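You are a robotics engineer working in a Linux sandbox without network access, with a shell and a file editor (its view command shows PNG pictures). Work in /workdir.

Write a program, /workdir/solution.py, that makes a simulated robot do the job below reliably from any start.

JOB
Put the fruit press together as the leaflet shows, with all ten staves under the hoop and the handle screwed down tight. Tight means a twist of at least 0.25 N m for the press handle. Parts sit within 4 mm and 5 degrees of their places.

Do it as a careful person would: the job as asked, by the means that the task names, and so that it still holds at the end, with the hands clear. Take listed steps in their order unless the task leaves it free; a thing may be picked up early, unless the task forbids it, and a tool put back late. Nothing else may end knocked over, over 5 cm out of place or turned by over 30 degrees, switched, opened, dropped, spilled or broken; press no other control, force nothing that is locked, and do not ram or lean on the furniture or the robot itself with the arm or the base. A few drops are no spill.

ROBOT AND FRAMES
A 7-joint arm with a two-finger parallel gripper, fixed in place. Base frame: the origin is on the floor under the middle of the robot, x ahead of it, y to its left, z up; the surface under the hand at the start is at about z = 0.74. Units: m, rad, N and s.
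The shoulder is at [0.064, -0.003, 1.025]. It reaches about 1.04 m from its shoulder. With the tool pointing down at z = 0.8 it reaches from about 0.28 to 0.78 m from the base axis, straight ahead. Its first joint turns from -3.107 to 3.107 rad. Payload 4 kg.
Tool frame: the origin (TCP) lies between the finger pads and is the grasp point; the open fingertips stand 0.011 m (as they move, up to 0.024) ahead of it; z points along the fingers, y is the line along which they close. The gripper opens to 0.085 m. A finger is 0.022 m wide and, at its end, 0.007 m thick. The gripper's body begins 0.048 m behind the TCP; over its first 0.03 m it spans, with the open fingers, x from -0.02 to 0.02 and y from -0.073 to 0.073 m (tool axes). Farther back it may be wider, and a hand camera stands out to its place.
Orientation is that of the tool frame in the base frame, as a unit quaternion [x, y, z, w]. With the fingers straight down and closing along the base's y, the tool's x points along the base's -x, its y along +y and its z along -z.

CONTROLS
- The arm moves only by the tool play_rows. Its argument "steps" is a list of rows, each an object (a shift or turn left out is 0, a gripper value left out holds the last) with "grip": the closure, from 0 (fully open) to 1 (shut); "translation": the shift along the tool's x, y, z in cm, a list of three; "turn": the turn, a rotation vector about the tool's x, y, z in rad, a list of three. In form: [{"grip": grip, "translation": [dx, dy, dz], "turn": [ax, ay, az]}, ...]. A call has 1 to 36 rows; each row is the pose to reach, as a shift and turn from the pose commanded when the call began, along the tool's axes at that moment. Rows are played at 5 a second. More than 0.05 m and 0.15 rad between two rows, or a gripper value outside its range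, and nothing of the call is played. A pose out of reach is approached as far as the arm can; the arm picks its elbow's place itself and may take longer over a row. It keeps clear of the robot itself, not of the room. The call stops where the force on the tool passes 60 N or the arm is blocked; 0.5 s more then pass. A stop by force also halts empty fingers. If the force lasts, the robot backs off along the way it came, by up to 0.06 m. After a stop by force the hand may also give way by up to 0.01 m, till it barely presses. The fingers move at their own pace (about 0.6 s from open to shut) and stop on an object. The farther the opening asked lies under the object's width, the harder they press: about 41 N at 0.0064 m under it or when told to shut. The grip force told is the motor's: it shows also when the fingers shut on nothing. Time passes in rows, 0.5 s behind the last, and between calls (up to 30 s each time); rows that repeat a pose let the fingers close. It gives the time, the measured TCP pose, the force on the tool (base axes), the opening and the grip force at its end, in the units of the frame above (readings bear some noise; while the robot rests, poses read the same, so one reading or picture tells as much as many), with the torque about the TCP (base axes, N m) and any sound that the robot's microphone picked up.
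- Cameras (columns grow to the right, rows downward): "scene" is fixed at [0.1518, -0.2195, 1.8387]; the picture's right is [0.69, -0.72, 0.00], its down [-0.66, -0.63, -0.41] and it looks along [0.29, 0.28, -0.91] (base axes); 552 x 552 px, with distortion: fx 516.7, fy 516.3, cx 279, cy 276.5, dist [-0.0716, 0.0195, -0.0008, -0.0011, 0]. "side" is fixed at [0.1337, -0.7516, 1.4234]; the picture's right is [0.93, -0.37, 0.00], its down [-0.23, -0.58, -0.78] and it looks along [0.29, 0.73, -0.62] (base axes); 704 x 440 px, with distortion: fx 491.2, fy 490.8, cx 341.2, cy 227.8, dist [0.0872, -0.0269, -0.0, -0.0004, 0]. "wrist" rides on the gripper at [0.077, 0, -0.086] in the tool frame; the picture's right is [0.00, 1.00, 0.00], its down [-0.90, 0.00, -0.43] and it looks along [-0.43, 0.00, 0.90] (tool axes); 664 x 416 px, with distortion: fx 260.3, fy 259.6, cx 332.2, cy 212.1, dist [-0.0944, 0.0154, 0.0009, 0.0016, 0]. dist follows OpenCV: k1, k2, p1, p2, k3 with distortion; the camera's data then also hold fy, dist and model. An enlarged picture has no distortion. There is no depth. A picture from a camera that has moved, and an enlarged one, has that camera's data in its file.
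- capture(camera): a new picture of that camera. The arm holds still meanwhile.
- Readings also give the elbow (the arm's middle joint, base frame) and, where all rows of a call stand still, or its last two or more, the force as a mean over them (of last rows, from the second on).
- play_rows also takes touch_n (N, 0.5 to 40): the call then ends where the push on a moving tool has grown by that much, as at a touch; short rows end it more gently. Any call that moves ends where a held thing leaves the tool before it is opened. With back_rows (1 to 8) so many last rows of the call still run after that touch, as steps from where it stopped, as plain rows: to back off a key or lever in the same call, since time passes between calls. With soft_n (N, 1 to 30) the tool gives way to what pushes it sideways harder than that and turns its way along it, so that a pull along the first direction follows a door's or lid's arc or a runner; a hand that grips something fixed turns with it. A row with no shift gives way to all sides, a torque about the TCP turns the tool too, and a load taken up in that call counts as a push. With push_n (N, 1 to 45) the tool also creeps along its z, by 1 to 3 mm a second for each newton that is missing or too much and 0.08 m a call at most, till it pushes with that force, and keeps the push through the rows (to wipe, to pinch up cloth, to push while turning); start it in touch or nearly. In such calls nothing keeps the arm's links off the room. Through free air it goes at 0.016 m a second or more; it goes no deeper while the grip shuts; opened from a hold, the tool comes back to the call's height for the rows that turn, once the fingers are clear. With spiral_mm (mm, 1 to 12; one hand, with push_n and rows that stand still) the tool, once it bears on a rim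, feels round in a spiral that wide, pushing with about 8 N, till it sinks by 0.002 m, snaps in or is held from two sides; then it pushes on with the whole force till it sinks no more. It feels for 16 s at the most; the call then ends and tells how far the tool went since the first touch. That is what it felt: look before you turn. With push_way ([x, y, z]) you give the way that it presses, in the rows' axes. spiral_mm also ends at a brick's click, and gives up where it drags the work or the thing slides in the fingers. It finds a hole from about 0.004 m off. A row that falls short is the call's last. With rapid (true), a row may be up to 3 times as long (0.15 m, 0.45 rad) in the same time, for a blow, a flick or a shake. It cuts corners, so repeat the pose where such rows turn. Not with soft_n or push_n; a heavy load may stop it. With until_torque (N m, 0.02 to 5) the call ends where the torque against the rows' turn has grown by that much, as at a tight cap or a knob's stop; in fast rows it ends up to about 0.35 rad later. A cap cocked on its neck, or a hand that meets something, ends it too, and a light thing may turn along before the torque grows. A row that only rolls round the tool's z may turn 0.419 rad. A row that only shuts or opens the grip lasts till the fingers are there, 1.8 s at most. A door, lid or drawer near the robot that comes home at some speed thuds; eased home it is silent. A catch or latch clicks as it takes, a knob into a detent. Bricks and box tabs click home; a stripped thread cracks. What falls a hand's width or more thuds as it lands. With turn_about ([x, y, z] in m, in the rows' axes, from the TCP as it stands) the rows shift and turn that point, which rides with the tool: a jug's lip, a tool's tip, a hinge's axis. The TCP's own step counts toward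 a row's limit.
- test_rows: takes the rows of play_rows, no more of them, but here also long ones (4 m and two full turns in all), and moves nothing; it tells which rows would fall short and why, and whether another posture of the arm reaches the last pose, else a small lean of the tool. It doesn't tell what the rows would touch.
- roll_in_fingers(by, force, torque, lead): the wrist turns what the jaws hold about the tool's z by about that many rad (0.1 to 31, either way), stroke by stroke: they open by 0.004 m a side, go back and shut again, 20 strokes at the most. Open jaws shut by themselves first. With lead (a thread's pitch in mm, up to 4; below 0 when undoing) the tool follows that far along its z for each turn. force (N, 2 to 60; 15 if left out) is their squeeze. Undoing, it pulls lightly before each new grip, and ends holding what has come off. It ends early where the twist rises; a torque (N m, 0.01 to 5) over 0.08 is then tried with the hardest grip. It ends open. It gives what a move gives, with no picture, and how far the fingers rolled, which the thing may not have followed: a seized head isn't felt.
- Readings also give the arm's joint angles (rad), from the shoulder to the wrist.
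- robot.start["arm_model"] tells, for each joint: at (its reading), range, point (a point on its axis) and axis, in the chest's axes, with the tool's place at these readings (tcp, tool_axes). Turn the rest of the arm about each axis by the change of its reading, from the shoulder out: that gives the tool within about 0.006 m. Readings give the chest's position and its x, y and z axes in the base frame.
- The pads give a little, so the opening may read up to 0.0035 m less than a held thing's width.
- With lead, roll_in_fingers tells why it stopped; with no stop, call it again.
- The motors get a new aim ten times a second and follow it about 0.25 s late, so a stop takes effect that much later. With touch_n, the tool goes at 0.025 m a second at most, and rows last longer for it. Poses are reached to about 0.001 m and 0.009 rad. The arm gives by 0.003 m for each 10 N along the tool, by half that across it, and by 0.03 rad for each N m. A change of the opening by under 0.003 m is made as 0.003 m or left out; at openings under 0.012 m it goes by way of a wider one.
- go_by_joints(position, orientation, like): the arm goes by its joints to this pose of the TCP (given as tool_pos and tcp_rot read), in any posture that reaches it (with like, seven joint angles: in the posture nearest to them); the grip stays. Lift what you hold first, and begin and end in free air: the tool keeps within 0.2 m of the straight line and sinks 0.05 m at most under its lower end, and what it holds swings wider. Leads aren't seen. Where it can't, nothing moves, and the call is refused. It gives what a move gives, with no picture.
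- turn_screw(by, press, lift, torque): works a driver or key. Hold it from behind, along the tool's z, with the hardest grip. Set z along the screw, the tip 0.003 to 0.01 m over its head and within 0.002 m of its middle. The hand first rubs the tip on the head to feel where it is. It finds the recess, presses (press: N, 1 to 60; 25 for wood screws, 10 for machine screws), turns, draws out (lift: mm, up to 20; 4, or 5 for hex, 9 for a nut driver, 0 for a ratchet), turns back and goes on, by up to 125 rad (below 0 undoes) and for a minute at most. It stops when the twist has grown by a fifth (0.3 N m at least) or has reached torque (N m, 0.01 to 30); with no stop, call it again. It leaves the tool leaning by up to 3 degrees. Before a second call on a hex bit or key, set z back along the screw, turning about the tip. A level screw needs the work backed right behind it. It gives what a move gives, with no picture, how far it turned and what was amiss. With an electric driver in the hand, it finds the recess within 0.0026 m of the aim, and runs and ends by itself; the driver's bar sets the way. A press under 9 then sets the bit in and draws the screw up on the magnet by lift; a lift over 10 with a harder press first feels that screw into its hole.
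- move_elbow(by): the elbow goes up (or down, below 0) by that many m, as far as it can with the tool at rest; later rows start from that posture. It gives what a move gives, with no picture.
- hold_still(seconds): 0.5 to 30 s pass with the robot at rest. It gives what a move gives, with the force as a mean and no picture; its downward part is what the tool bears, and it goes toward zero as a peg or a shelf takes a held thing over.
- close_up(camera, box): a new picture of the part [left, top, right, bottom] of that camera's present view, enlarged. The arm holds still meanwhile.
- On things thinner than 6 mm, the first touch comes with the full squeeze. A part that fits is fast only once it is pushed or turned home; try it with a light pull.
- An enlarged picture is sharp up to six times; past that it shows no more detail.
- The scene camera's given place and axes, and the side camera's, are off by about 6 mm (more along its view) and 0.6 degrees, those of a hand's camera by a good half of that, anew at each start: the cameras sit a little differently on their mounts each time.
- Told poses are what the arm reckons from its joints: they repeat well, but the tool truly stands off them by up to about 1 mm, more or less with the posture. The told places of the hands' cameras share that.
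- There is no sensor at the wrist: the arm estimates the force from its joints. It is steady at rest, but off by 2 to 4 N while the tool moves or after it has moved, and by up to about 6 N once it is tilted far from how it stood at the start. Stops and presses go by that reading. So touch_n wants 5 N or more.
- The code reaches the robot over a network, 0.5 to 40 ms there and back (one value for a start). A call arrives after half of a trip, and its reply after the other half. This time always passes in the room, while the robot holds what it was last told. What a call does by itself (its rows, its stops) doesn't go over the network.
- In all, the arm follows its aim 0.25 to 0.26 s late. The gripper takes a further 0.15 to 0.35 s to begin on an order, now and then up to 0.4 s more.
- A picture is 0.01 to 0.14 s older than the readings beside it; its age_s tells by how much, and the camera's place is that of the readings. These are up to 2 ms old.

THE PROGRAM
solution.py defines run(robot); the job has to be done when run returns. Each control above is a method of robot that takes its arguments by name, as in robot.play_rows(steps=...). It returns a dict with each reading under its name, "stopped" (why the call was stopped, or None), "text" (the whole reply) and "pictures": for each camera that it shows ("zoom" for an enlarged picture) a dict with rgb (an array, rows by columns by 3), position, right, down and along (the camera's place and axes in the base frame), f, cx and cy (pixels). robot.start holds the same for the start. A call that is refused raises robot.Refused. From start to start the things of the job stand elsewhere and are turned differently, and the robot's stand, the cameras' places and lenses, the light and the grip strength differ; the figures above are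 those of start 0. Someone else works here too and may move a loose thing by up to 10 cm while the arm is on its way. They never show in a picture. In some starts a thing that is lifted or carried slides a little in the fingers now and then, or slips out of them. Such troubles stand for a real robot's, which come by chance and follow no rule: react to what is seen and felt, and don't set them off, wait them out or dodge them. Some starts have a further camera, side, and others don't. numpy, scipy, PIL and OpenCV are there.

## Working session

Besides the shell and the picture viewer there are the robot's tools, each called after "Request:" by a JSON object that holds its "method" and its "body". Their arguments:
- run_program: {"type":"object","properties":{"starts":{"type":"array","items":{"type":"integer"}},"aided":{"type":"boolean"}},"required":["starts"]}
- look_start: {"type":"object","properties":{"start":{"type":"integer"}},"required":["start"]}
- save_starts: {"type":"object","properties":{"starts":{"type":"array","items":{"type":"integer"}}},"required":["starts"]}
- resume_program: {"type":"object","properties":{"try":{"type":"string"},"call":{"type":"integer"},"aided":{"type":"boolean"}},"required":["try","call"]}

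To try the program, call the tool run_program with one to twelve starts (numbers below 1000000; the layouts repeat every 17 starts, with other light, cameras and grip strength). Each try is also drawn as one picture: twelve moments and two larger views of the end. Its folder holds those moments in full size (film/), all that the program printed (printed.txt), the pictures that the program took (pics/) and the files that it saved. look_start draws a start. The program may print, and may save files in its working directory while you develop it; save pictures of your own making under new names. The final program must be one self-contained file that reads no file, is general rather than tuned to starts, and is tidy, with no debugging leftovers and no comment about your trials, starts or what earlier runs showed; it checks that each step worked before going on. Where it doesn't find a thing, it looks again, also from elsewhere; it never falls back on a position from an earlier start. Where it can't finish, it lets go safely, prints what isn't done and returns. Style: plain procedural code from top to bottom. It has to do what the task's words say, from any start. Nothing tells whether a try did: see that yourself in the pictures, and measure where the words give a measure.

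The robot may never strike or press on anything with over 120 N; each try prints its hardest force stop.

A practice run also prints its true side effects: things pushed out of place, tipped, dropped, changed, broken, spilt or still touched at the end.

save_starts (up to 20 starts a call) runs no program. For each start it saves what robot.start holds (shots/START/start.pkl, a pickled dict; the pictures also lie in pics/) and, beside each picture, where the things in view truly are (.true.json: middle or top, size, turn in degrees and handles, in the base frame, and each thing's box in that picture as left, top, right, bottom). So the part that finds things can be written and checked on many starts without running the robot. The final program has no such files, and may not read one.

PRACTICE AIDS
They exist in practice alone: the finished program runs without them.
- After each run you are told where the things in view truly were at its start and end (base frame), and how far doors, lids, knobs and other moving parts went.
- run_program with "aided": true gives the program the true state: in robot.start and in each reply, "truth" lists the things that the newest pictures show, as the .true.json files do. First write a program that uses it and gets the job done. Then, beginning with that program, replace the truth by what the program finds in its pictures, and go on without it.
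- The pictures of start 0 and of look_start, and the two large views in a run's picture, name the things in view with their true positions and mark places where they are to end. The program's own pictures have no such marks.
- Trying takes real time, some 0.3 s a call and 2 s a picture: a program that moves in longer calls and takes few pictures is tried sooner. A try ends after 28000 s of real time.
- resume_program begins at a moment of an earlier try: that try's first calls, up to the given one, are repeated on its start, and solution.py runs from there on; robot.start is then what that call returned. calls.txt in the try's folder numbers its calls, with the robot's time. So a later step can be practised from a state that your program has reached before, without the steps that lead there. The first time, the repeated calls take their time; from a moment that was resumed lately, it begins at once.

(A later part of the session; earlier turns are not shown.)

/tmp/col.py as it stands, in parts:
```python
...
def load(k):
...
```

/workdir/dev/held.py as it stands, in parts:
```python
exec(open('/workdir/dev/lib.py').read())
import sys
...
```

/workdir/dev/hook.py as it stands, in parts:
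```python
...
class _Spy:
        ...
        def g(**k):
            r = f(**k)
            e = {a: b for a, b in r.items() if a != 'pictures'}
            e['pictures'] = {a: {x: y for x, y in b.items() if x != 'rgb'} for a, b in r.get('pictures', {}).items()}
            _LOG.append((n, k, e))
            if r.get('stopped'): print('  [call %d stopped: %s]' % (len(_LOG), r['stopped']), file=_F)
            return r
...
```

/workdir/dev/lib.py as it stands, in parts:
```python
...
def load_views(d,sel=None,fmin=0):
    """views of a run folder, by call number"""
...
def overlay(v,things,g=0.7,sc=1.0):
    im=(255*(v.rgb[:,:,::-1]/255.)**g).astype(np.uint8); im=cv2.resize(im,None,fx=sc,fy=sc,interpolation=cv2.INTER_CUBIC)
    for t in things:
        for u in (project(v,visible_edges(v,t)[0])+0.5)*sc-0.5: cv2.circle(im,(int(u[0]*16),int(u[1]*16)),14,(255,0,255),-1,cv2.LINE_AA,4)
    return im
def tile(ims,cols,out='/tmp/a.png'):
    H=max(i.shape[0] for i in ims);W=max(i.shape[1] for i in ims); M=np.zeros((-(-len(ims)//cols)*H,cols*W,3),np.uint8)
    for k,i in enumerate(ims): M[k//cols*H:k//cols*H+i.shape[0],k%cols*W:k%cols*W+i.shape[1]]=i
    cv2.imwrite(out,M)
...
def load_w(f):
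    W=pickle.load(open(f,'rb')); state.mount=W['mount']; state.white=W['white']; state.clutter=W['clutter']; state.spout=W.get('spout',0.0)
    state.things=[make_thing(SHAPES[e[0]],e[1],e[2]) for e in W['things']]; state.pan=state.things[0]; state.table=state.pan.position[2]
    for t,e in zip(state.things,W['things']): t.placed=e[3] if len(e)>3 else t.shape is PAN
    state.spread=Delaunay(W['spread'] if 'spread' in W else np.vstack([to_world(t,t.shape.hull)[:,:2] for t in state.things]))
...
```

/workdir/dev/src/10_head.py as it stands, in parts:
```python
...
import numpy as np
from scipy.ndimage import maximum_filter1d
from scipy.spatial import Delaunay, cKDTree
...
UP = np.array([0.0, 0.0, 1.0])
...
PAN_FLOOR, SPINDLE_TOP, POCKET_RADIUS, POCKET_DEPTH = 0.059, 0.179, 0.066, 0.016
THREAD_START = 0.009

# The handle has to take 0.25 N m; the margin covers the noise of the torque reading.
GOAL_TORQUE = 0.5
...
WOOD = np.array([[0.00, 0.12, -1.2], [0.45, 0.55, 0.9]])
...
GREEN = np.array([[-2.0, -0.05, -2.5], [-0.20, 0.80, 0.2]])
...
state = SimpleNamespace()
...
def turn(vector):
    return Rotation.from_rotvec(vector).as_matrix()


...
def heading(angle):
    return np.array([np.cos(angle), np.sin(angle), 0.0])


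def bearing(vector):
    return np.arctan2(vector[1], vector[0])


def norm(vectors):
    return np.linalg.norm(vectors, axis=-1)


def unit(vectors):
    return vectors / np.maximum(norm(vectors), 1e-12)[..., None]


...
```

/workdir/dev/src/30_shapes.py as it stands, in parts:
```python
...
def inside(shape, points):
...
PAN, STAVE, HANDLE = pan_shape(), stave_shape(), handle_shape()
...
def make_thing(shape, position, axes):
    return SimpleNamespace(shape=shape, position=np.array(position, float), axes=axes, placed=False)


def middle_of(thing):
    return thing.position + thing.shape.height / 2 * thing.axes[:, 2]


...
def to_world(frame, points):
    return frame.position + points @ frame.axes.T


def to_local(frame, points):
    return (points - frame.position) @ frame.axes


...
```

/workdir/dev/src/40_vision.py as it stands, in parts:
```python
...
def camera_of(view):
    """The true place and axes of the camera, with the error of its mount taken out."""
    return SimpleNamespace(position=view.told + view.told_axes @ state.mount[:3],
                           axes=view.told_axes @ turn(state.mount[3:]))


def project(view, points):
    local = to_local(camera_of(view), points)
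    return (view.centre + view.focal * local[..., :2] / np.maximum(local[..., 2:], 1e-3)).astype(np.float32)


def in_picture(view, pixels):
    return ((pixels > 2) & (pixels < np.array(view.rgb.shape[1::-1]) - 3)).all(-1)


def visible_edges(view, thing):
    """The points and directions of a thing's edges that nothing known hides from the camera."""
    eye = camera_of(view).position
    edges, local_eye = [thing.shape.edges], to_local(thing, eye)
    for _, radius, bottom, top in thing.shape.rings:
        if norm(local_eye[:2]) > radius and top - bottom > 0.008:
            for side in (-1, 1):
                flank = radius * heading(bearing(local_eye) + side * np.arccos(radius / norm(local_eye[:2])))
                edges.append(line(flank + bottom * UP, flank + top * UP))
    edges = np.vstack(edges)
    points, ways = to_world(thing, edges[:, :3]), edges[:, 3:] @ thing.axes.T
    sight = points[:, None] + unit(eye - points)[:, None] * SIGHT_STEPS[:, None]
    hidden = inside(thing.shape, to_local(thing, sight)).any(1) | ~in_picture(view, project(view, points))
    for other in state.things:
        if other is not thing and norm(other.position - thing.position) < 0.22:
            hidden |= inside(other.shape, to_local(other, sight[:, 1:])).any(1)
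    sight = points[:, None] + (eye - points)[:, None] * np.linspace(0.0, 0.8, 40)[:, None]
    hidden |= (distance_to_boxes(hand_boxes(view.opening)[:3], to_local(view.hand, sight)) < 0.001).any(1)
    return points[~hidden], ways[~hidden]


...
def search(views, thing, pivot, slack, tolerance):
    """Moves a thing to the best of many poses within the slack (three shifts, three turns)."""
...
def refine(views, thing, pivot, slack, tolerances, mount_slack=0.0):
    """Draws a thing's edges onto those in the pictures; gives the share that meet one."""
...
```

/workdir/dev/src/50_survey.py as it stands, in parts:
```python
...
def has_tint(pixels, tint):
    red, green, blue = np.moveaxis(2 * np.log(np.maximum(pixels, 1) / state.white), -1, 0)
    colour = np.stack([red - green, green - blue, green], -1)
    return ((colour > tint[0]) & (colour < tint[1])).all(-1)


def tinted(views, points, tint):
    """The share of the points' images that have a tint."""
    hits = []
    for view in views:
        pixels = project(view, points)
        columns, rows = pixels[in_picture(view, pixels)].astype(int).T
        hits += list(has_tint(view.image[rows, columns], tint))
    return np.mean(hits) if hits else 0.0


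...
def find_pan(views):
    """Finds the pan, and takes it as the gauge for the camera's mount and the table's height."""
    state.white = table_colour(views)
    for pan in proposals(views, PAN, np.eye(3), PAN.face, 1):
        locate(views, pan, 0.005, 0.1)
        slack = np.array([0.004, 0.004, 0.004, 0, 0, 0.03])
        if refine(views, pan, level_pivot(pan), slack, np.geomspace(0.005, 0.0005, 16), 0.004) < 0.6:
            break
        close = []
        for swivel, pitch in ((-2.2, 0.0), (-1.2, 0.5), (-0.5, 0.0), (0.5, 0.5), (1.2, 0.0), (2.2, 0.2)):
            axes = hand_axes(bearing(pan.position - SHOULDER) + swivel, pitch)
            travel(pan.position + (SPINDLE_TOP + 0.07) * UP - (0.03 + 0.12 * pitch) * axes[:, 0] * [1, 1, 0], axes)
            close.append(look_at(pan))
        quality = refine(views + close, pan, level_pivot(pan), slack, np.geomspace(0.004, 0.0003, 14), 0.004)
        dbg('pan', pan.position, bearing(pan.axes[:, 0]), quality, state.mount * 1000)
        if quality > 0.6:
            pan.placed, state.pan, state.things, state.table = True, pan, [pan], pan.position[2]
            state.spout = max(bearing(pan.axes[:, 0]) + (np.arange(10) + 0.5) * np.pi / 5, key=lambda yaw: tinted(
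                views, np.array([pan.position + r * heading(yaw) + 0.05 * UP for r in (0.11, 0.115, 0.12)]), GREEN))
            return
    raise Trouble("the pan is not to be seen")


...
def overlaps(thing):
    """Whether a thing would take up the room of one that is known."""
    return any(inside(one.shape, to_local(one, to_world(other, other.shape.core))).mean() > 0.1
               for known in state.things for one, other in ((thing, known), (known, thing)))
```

View /tmp/a.png

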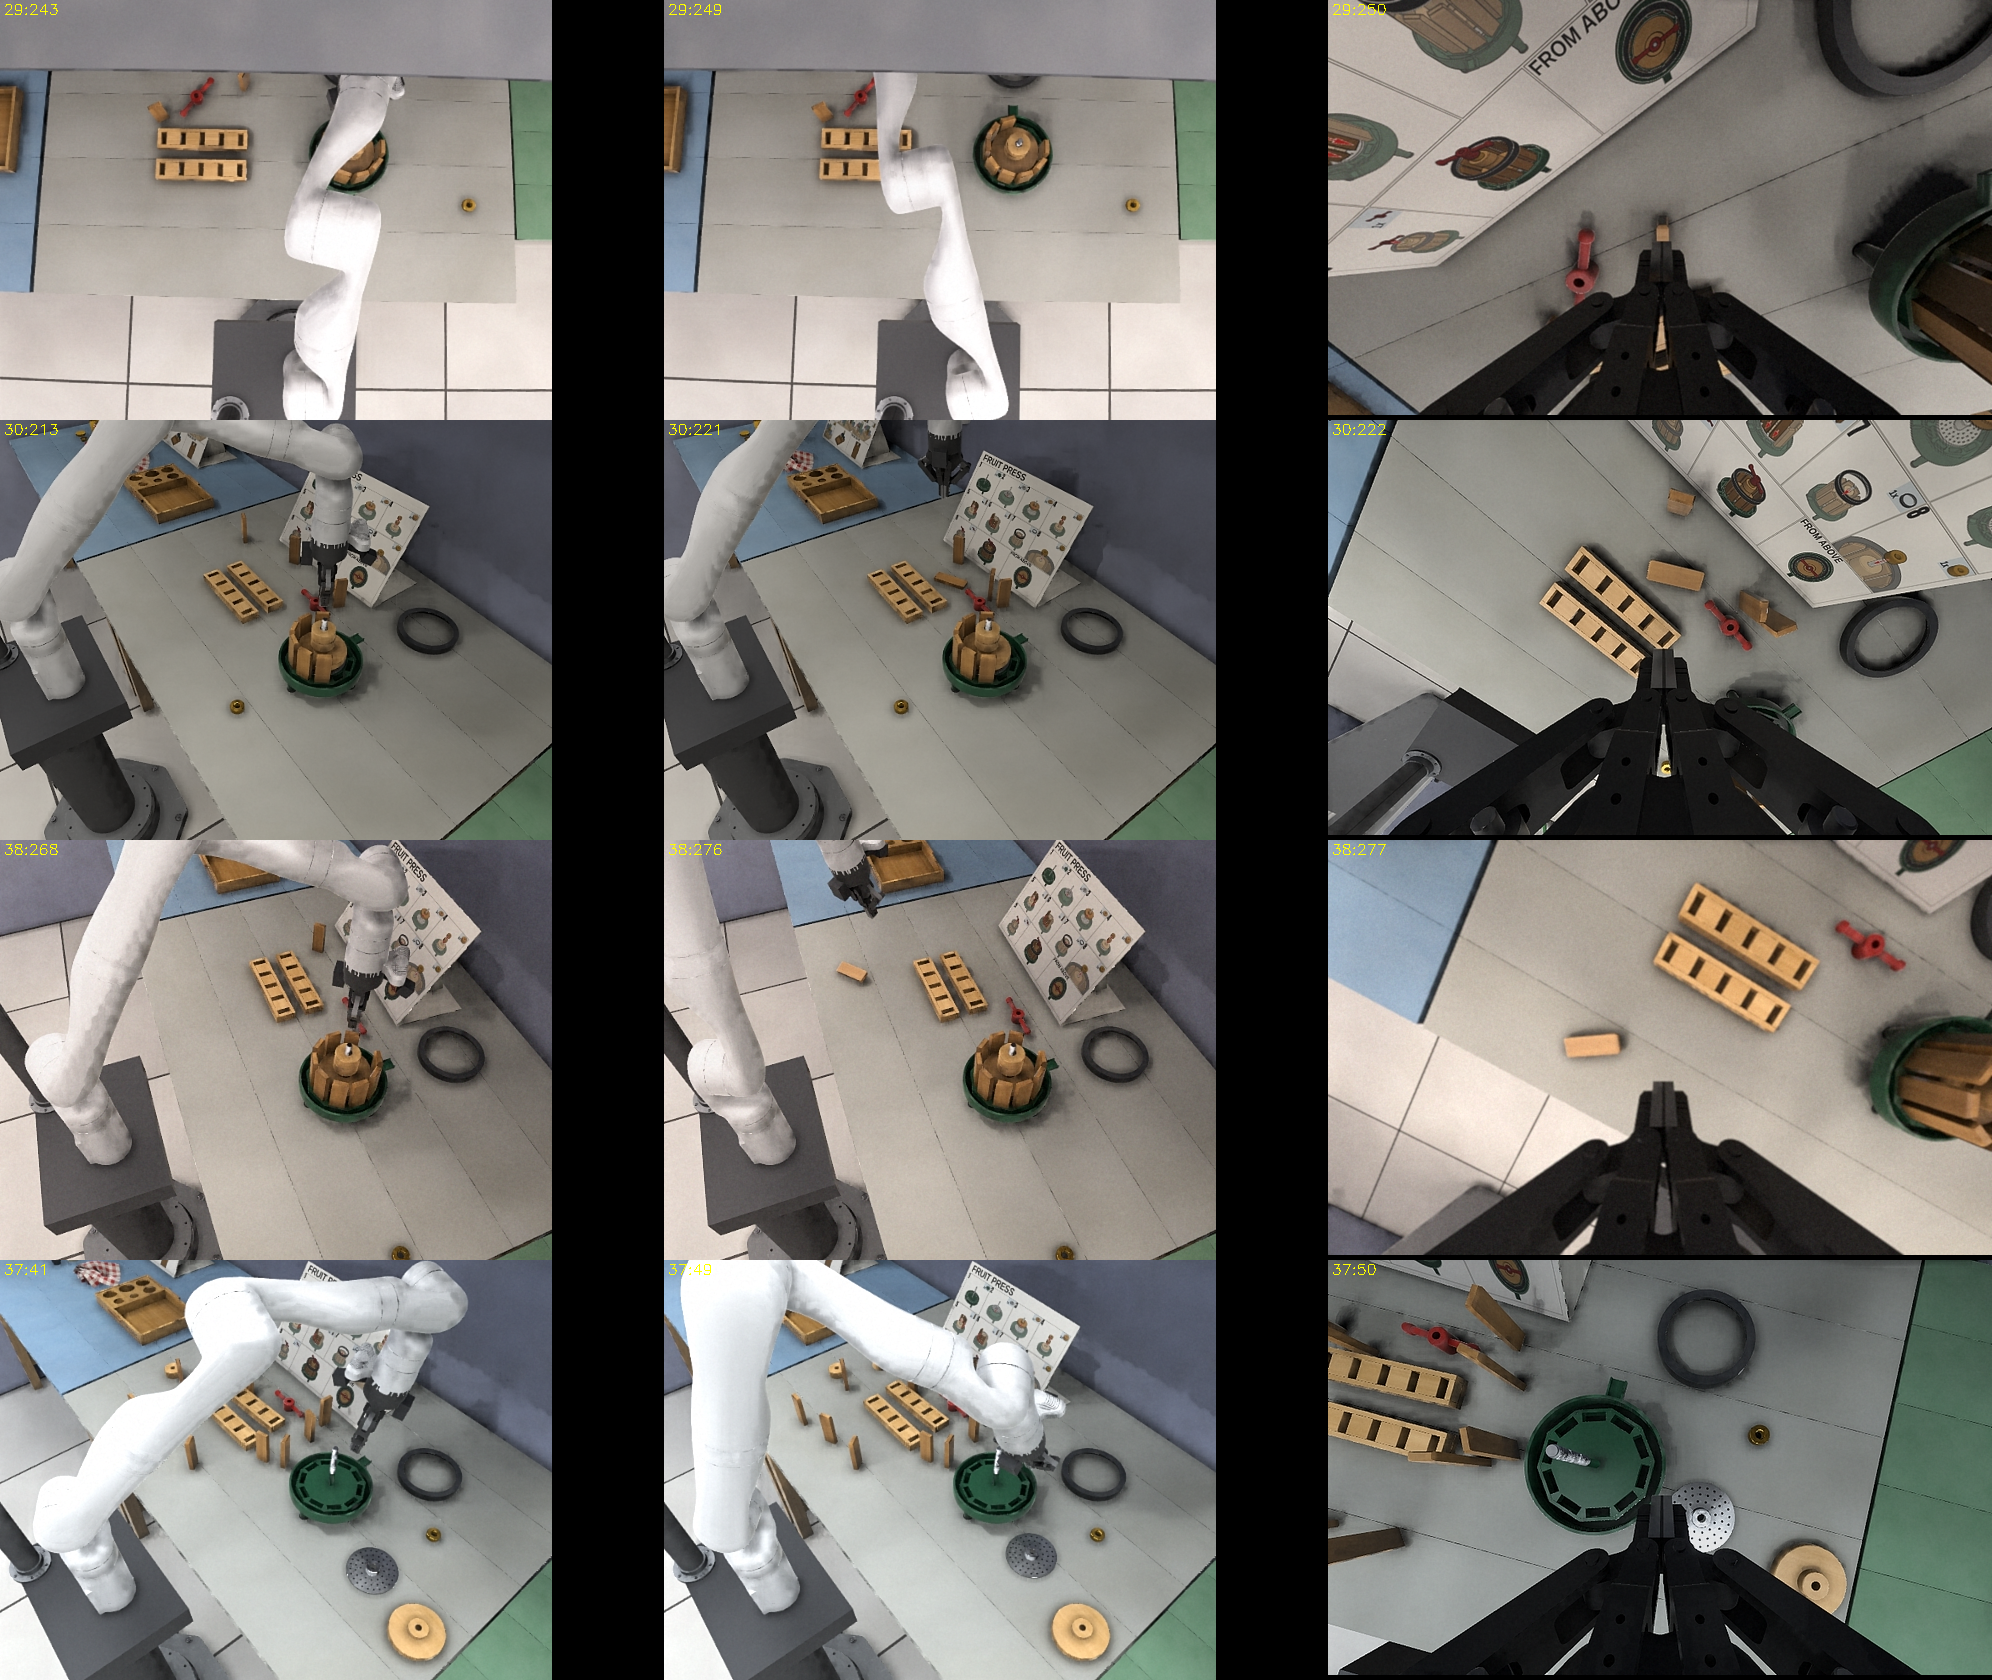

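```bash
cd /workdir/dev && cp -r src src_v2 && cat > src/55_fallen.py <<'EOF'
# ------------------------------------------------------------ fallen parts

VOXEL, SPACE_CORNER, SPACE_SIZE = 0.003, np.array([0.15, -0.75, -0.003]), (300, 516, 66)


def voxel_points(voxels):
    return SPACE_CORNER + state.table * UP + VOXEL * voxels


def edge_tensors(views, points):
    """For each point a matrix A; d A d is large if the views agree on an edge there that runs along d."""
    total, count = np.zeros((len(points), 3, 3), np.float32), np.zeros(len(points), np.float32)
    for view in views:
        seen, rows, columns = pixels_of(view, points)
        field = view.slopes / (norm(view.slopes)[..., None] + (5 * view.grain) ** 2)
        field = cv2.GaussianBlur(field.astype(np.float32), (0, 0), 0.004 * view.focal)[rows, columns]
        camera = camera_of(view)
        rays = unit(points[seen] - camera.position)
        ways = heading(bearing(field.T) / 2 + np.pi / 2) @ camera.axes.T
        across = unit(np.cross(rays, ways))
        along = np.cross(across, rays)
        total[seen] += norm(field)[:, None, None] * (outer(along) - outer(across))
        count += seen
    return total / (count[:, None, None] + 0.5)


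def outer(vectors):
    return vectors[..., :, None] * vectors[..., None, :]


def unexplained_space(views, tint):
    """The voxels in and next to things of a tint, but for those that known things fill."""
    coarse = 2 * np.indices(np.array(SPACE_SIZE) // 2).reshape(3, -1).T + 0.5
    wanted = (tinted(views, voxel_points(coarse), tint) > 0.5).reshape(np.array(SPACE_SIZE) // 2)
    voxels = np.argwhere(np.kron(binary_dilation(wanted), np.ones((2, 2, 2), bool)))
    points = voxel_points(voxels)
    free = cKDTree(state.rack[:, :2]).query(points[:, :2])[0] > 0.004
    free |= points[:, 2] > state.table + RACK_HEIGHT
    for thing in state.things:
        free &= ~inside(thing.shape, to_local(thing, points))
    index = np.zeros(SPACE_SIZE, np.int32)
    index[tuple(voxels[free].T)] = 1 + np.arange(free.sum())
    points = points[free]
    return SimpleNamespace(points=points, index=index, tints=np.r_[0.0, tinted(views, points, tint)],
                           tensors=np.r_[np.zeros((1, 3, 3), np.float32), edge_tensors(views, points)])


def likeness(space, shape, positions, attitudes):
    """How well each of many poses of a shape fits the edges and the colour in space."""
    def cells(points):
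        voxels = (positions[:, None] + points @ attitudes.swapaxes(1, 2) - voxel_points(0)) / VOXEL
        return space.index[tuple(np.clip(voxels + 0.5, 0, np.array(SPACE_SIZE) - 1).astype(int).T)].T

    marks = shape.edges[np.linspace(0, len(shape.edges) - 1, 56).astype(int)]
    ways = marks[:, 3:] @ attitudes.swapaxes(1, 2)
    edges = np.einsum("nki,nkij,nkj->n", ways, space.tensors[cells(marks[:, :3])], ways) / len(marks)
    return np.maximum(edges, 0) * space.tints[cells(shape.core[:24])].mean(1)


def random_frames(ways):
    across = unit(np.cross(ways, state.chance.normal(size=ways.shape)))
    return np.stack([ways, across, np.cross(ways, across)], -1)


def draw_poses(space, shape, count):
    """Poses that lay some edge of a shape along some edge in space."""
    seeds = state.chance.choice(len(space.points), count, p=space.weights / space.weights.sum())
    marks = shape.edges[state.chance.integers(len(shape.edges), size=count)]
    ways = space.ways[seeds] * state.chance.choice([-1, 1], (count, 1))
    attitudes = random_frames(ways) @ random_frames(marks[:, 3:]).swapaxes(1, 2)
    return space.points[seeds] - (attitudes @ marks[:, :3, None])[..., 0], attitudes


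def fallen_guesses(views, shape):
    """Loose parts of a shape in any attitude, each with the quality of its fit."""
    space = unexplained_space(views, shape.tint)
    if len(space.points) < 50:
        return []
    strengths, ways = np.linalg.eigh(space.tensors[1:])
    space.weights, space.ways = np.maximum(strengths[:, 2], 0.01).astype(float) ** 4, ways[..., 2]
    positions, attitudes = draw_poses(space, shape, 200000)
    scores = np.concatenate([likeness(space, shape, positions[k:k + 20000], attitudes[k:k + 20000])
                             for k in range(0, len(positions), 20000)])
    for count, step in zip(np.geomspace(8000, 1000, 50), np.geomspace(0.004, 0.001, 50)):
        best = np.argsort(-scores)[:int(count)]
        positions, attitudes, scores = positions[best], attitudes[best], scores[best]
        shifts, turns = state.chance.normal(size=(2, len(best), 3)) * state.chance.choice([0, step], (2, len(best), 3))
        tried = attitudes @ turn(turns / (np.array([shape.height, shape.height, 0]) / 2 + shape.radius))
        moved = positions + (attitudes @ shifts[..., None])[..., 0] + shape.height / 2 * (attitudes - tried)[..., 2]
        gains = likeness(space, shape, moved, tried) - scores
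        better = gains > 0
        positions[better], attitudes[better], scores[better] = moved[better], tried[better], (scores + gains)[better]
    guesses, corners = [], shape.hull[::len(shape.hull) // 12]
    tried = np.zeros((1, 3))
    trees = []
    for k in np.argsort(-scores):
        thing = make_thing(shape, positions[k], attitudes[k])
        if len(trees) < 30 and all(tree.query(to_world(thing, corners))[0].max() > 0.007 for tree in trees):
            trees.append(cKDTree(to_world(thing, shape.hull)))
            if not overlaps(thing):
                guesses.append((settle(views, thing), thing))
                thing.score = scores[k]
    return guesses


def settle(views, thing):
    """Fits a thing that may lie in any attitude to the pictures; gives the quality of the fit."""
    turns = 0.002 / (np.array([thing.shape.height, thing.shape.height, 0]) / 2 + thing.shape.radius)
    slack = np.r_[0.002, 0.002, 0.002, turns]
    search(views, thing, SimpleNamespace(position=middle_of(thing), axes=thing.axes), slack, 0.0007)
    return refine(views, thing, SimpleNamespace(position=middle_of(thing), axes=thing.axes), slack,
                  [0.001, 0.0007, 0.0005, 0.0005])


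EOF
python3 - <<'EOF'
import re
def sub(f,a,b):
    s=open(f).read(); assert s.count(a)==1,(f,a,s.count(a)); open(f,'w').write(s.replace(a,b))
sub('src/10_head.py','from scipy.ndimage import maximum_filter1d','from scipy.ndimage import binary_dilation, maximum_filter1d')
sub('src/10_head.py','return np.array([np.cos(angle), np.sin(angle), 0.0])','return np.stack([np.cos(angle), np.sin(angle), np.zeros_like(angle, float)], -1)')
sub('src/10_head.py','THREAD_START = 0.009\n','THREAD_START = 0.009\nRACK_HEIGHT = 0.024\n')
sub('src/50_survey.py','''    """The share of the points' images that have a tint."""
    hits = []
    for view in views:
        pixels = project(view, points)
        columns, rows = pixels[in_picture(view, pixels)].astype(int).T
        hits += list(has_tint(view.image[rows, columns], tint))
    return np.mean(hits) if hits else 0.0
''','''    """For each point, the share of its images that have a tint."""
    hits, count = np.zeros((2, len(points)))
    for view in views:
        seen, rows, columns = pixels_of(view, points)
        hits[seen] += has_tint(view.image, tint)[rows, columns]
        count += seen
    return hits / (count + 0.5)
''')
sub('src/50_survey.py','''                views, np.array([pan.position + r * heading(yaw) + 0.05 * UP for r in (0.11, 0.115, 0.12)]), GREEN))''','''                views, pan.position + 0.05 * UP + np.outer([0.11, 0.115, 0.12], heading(yaw)), GREEN).sum())''')
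sub('src/40_vision.py','''def visible_edges(''','''def pixels_of(view, points):
    """Which points are in the picture, and their rows and columns."""
    pixels = project(view, points)
    seen = in_picture(view, pixels)
    return seen, *np.rint(pixels[seen, ::-1]).astype(int).T


def visible_edges(''')
EOF
cat >> lib.py <<'EOF'
def worlds(d): return sorted(int(re.findall(r'world_(\d+)',f)[0]) for f in glob.glob(d+'/world_*.pkl'))
def survey_before(d,call):
    st,L=pickle.load(open(d+'/log.pkl','rb'))
    ns=[i+1 for i,l in enumerate(L[:call]) if l[0]=='close_up' and l[1]['box'] in ([0,0,378,237],[285,0,664,237])][-16:]
    return list(load_views(d,ns).values())
def first_rack(d):
    W=pickle.load(open(d+'/world_%d.pkl'%worlds(d)[0],'rb')); c=W['clutter']; return c[abs(c[:,2]-W['things'][0][1][2]-0.024)<1e-6]
import re
EOF
cat > /tmp/f1.py <<'EOF'
exec(open('/workdir/dev/lib.py').read())
T={29:[0.706,0.183,0.756],30:[0.707,0.03,0.746],38:[0.354,0.449,0.746]}
ims=[]
for s in (29,30,38):
    d=f'/workdir/runs/015_start{s}'
    for w in worlds(d)[1:3]:
        load_w(d+f'/world_{w}.pkl'); state.rack=first_rack(d); V=survey_before(d,w)
        t=time.time(); sp=unexplained_space(V,WOOD); t1=time.time()-t
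        t=time.time(); G=fallen_guesses(V,STAVE)
        print(s,w,len(V),len(sp.points),round(t1,1),round(time.time()-t,1),len(G))
        G2=sorted(G,key=lambda g:-g[0])
        for q,th in G2[:4]: print('  ',round(q,2),round(th.score,3),[g[1] is th for g in G].index(True),middle_of(th),th.axes[2],round(norm(middle_of(th)-T[s])*1000,1))
EOF
python3 /tmp/f1.py
```

```text
29 277 16 475765 4.6 22.9 30
   0.68 0.186 25 [0.6097 0.3061 0.7785] [0.9889 0.1471 0.0189] 157.9
   0.64 0.195 16 [0.535  0.2126 0.7783] [ 0.9962 -0.0454  0.0747] 175.0
   0.63 0.184 28 [0.6103 0.2048 0.7766] [-0.9933  0.1145 -0.0132] 100.3
   0.63 0.198 15 [0.5346 0.2561 0.7788] [-0.988  -0.0126  0.1538] 187.7
29 328 16 472478 3.8 20.9 30
   0.66 0.197 8 [0.5341 0.2167 0.7733] [-0.9953 -0.0308 -0.0921] 176.1
   0.65 0.18 27 [0.5345 0.3079 0.7786] [-0.9958 -0.091   0.0027] 213.4
   0.64 0.204 5 [0.5338 0.2634 0.7759] [ 0.9928 -0.0236  0.1172] 191.0
   0.62 0.223 1 [0.5341 0.2537 0.7751] [ 0.9997 -0.0045  0.0239] 186.9
30 253 16 667080 4.1 22.0 30
   0.85 0.294 0 [0.7095 0.0315 0.7457] [ 0.9991  0.0431 -0.0032] 3.0
   0.82 0.256 6 [0.7097 0.0322 0.7439] [-0.998   0.0285  0.0564] 4.0
   0.81 0.257 4 [0.71   0.0327 0.744 ] [0.9954 0.077  0.0575] 4.5
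   0.77 0.244 10 [0.7101 0.0329 0.7445] [0.9417 0.3351 0.0297] 4.5
30 331 16 656138 4.9 24.1 30
   0.83 0.233 10 [0.7088 0.0313 0.7458] [ 1.      0.0034 -0.0067] 2.2
   0.8 0.298 0 [0.7096 0.0324 0.7439] [ 0.9969  0.0395 -0.0687] 4.1
   0.75 0.22 24 [0.7089 0.0309 0.7483] [-0.9976 -0.0188 -0.0664] 3.1
   0.75 0.226 17 [0.7107 0.0339 0.738 ] [ 0.9777 -0.1195 -0.1726] 9.7
38 308 16 424102 3.8 20.2 30
   0.78 0.287 19 [0.3537 0.4506 0.7447] [-0.9787  0.1425 -0.1478] 2.0
   0.77 0.278 25 [0.3536 0.4499 0.7455] [0.9849 0.0727 0.1574] 1.1
   0.77 0.318 5 [0.3537 0.4503 0.7425] [-0.9928  0.0658 -0.0997] 3.7
   0.76 0.298 12 [0.3542 0.4499 0.7451] [0.9923 0.1241 0.0053] 1.3
38 350 16 439585 3.8 21.7 30
   0.78 0.32 3 [0.3544 0.4494 0.7471] [0.9806 0.1097 0.1625] 1.2
   0.76 0.269 21 [0.3544 0.4496 0.7471] [0.981  0.1346 0.1398] 1.3
   0.76 0.324 2 [0.3543 0.4497 0.7458] [0.995  0.0995 0.0108] 0.8
   0.76 0.315 5 [0.3544 0.4496 0.7456] [-0.9871 -0.1044  0.1217] 0.9
```

```bash
cd /workdir/dev && cat > /tmp/f2.py <<'EOF'
exec(open('/workdir/dev/lib.py').read())
T={29:[0.706,0.183,0.756],30:[0.707,0.03,0.746],38:[0.354,0.449,0.746]}
def crop(v,p,things=(),h=70,sc=2):
    u=project(v,np.array(p))
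    if not in_picture(v,u): return None
    im=overlay(v,things,sc=sc); im=cv2.copyMakeBorder(im,h*sc,h*sc,h*sc,h*sc,0); u=(u*sc).astype(int)
    return im[u[1]:u[1]+2*h*sc,u[0]:u[0]+2*h*sc]
ims=[]
for s in (29,30,38):
    d=f'/workdir/runs/015_start{s}'; w=worlds(d)[1]
    load_w(d+f'/world_{w}.pkl'); state.rack=first_rack(d); V=survey_before(d,w)
    c=[x for x in (crop(v,T[s]) for v in V) if x is not None]; print(len(c)); c=(c+[c[0]*0]*6)[:6]; ims+=c
    if s==29:
        sp=unexplained_space(V,WOOD); m=(sp.index>0).sum(2).T[::-1]; cv2.imwrite('/tmp/b.png',cv2.resize(np.clip(m*4,0,255).astype(np.uint8),None,fx=1.5,fy=1.5))
tile(ims,6)
EOF
python3 /tmp/f2.py
```

```text
7
6
4
```

View /tmp/a.png

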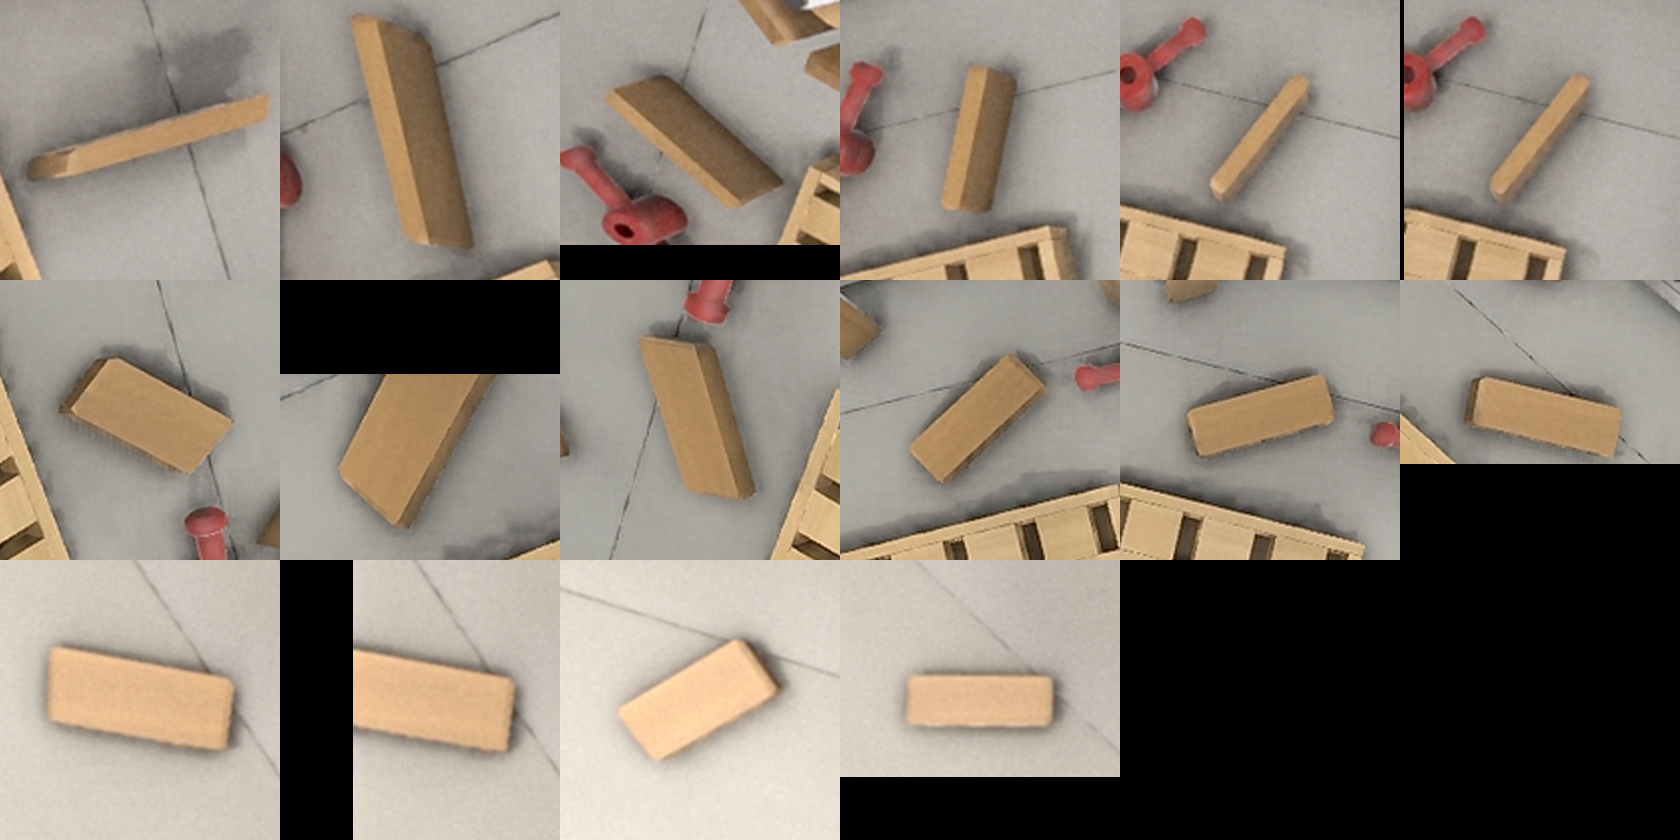

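View /tmp/b.png

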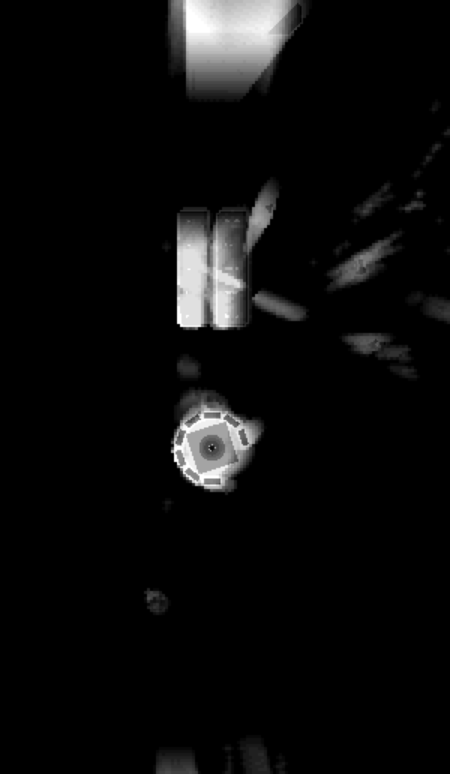

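```bash
cd /workdir/dev && cat > /tmp/f3.py <<'EOF'
exec(open('/workdir/dev/lib.py').read())
def ortho(v,c,h,sz=(0.14,0.16),res=0.0004):
    X,Y=np.meshgrid(np.arange(-sz[0]/2,sz[0]/2,res),np.arange(0.13,-0.13,-res))
    P=np.dstack([X+c[0],Y+c[1],np.full(X.shape,state.table+h)])
    return cv2.remap(v.rgb[:,:,::-1],project(v,P),None,cv2.INTER_CUBIC), in_picture(v,project(v,P))
ims=[]
for s in (29,30,37,33):
    d=f'/workdir/runs/015_start{s}'; w=worlds(d)[0]
    load_w(d+f'/world_{w}.pkl'); R=first_rack(d); V=survey_before(d,w)
    R=R[(abs(R[:,1])<0.55)]; c=np.median(R,0); print(s,c,R.min(0),R.max(0))
    O=[ortho(v,c,0.024) for v in V]; W=sum(o[1] for o in O)
    im=(sum(o[0]*o[1][...,None].astype(float) for o in O)/np.maximum(W,1)[...,None]).astype(np.uint8)
    ims.append(im)
tile(ims,4)
EOF
python3 /tmp/f3.py
```

```text
29 [0.588  0.266  0.7643] [0.472  0.102  0.7643] [1.056  0.506  0.7643]
30 [0.592  0.074  0.7636] [ 0.512  -0.194   0.7636] [1.068  0.546  0.7636]
37 [0.592 0.266 0.764] [0.508 0.09  0.764] [1.024 0.514 0.764]
33 [0.588  0.162  0.7633] [0.388  0.01   0.7633] [1.     0.274  0.7633]
```

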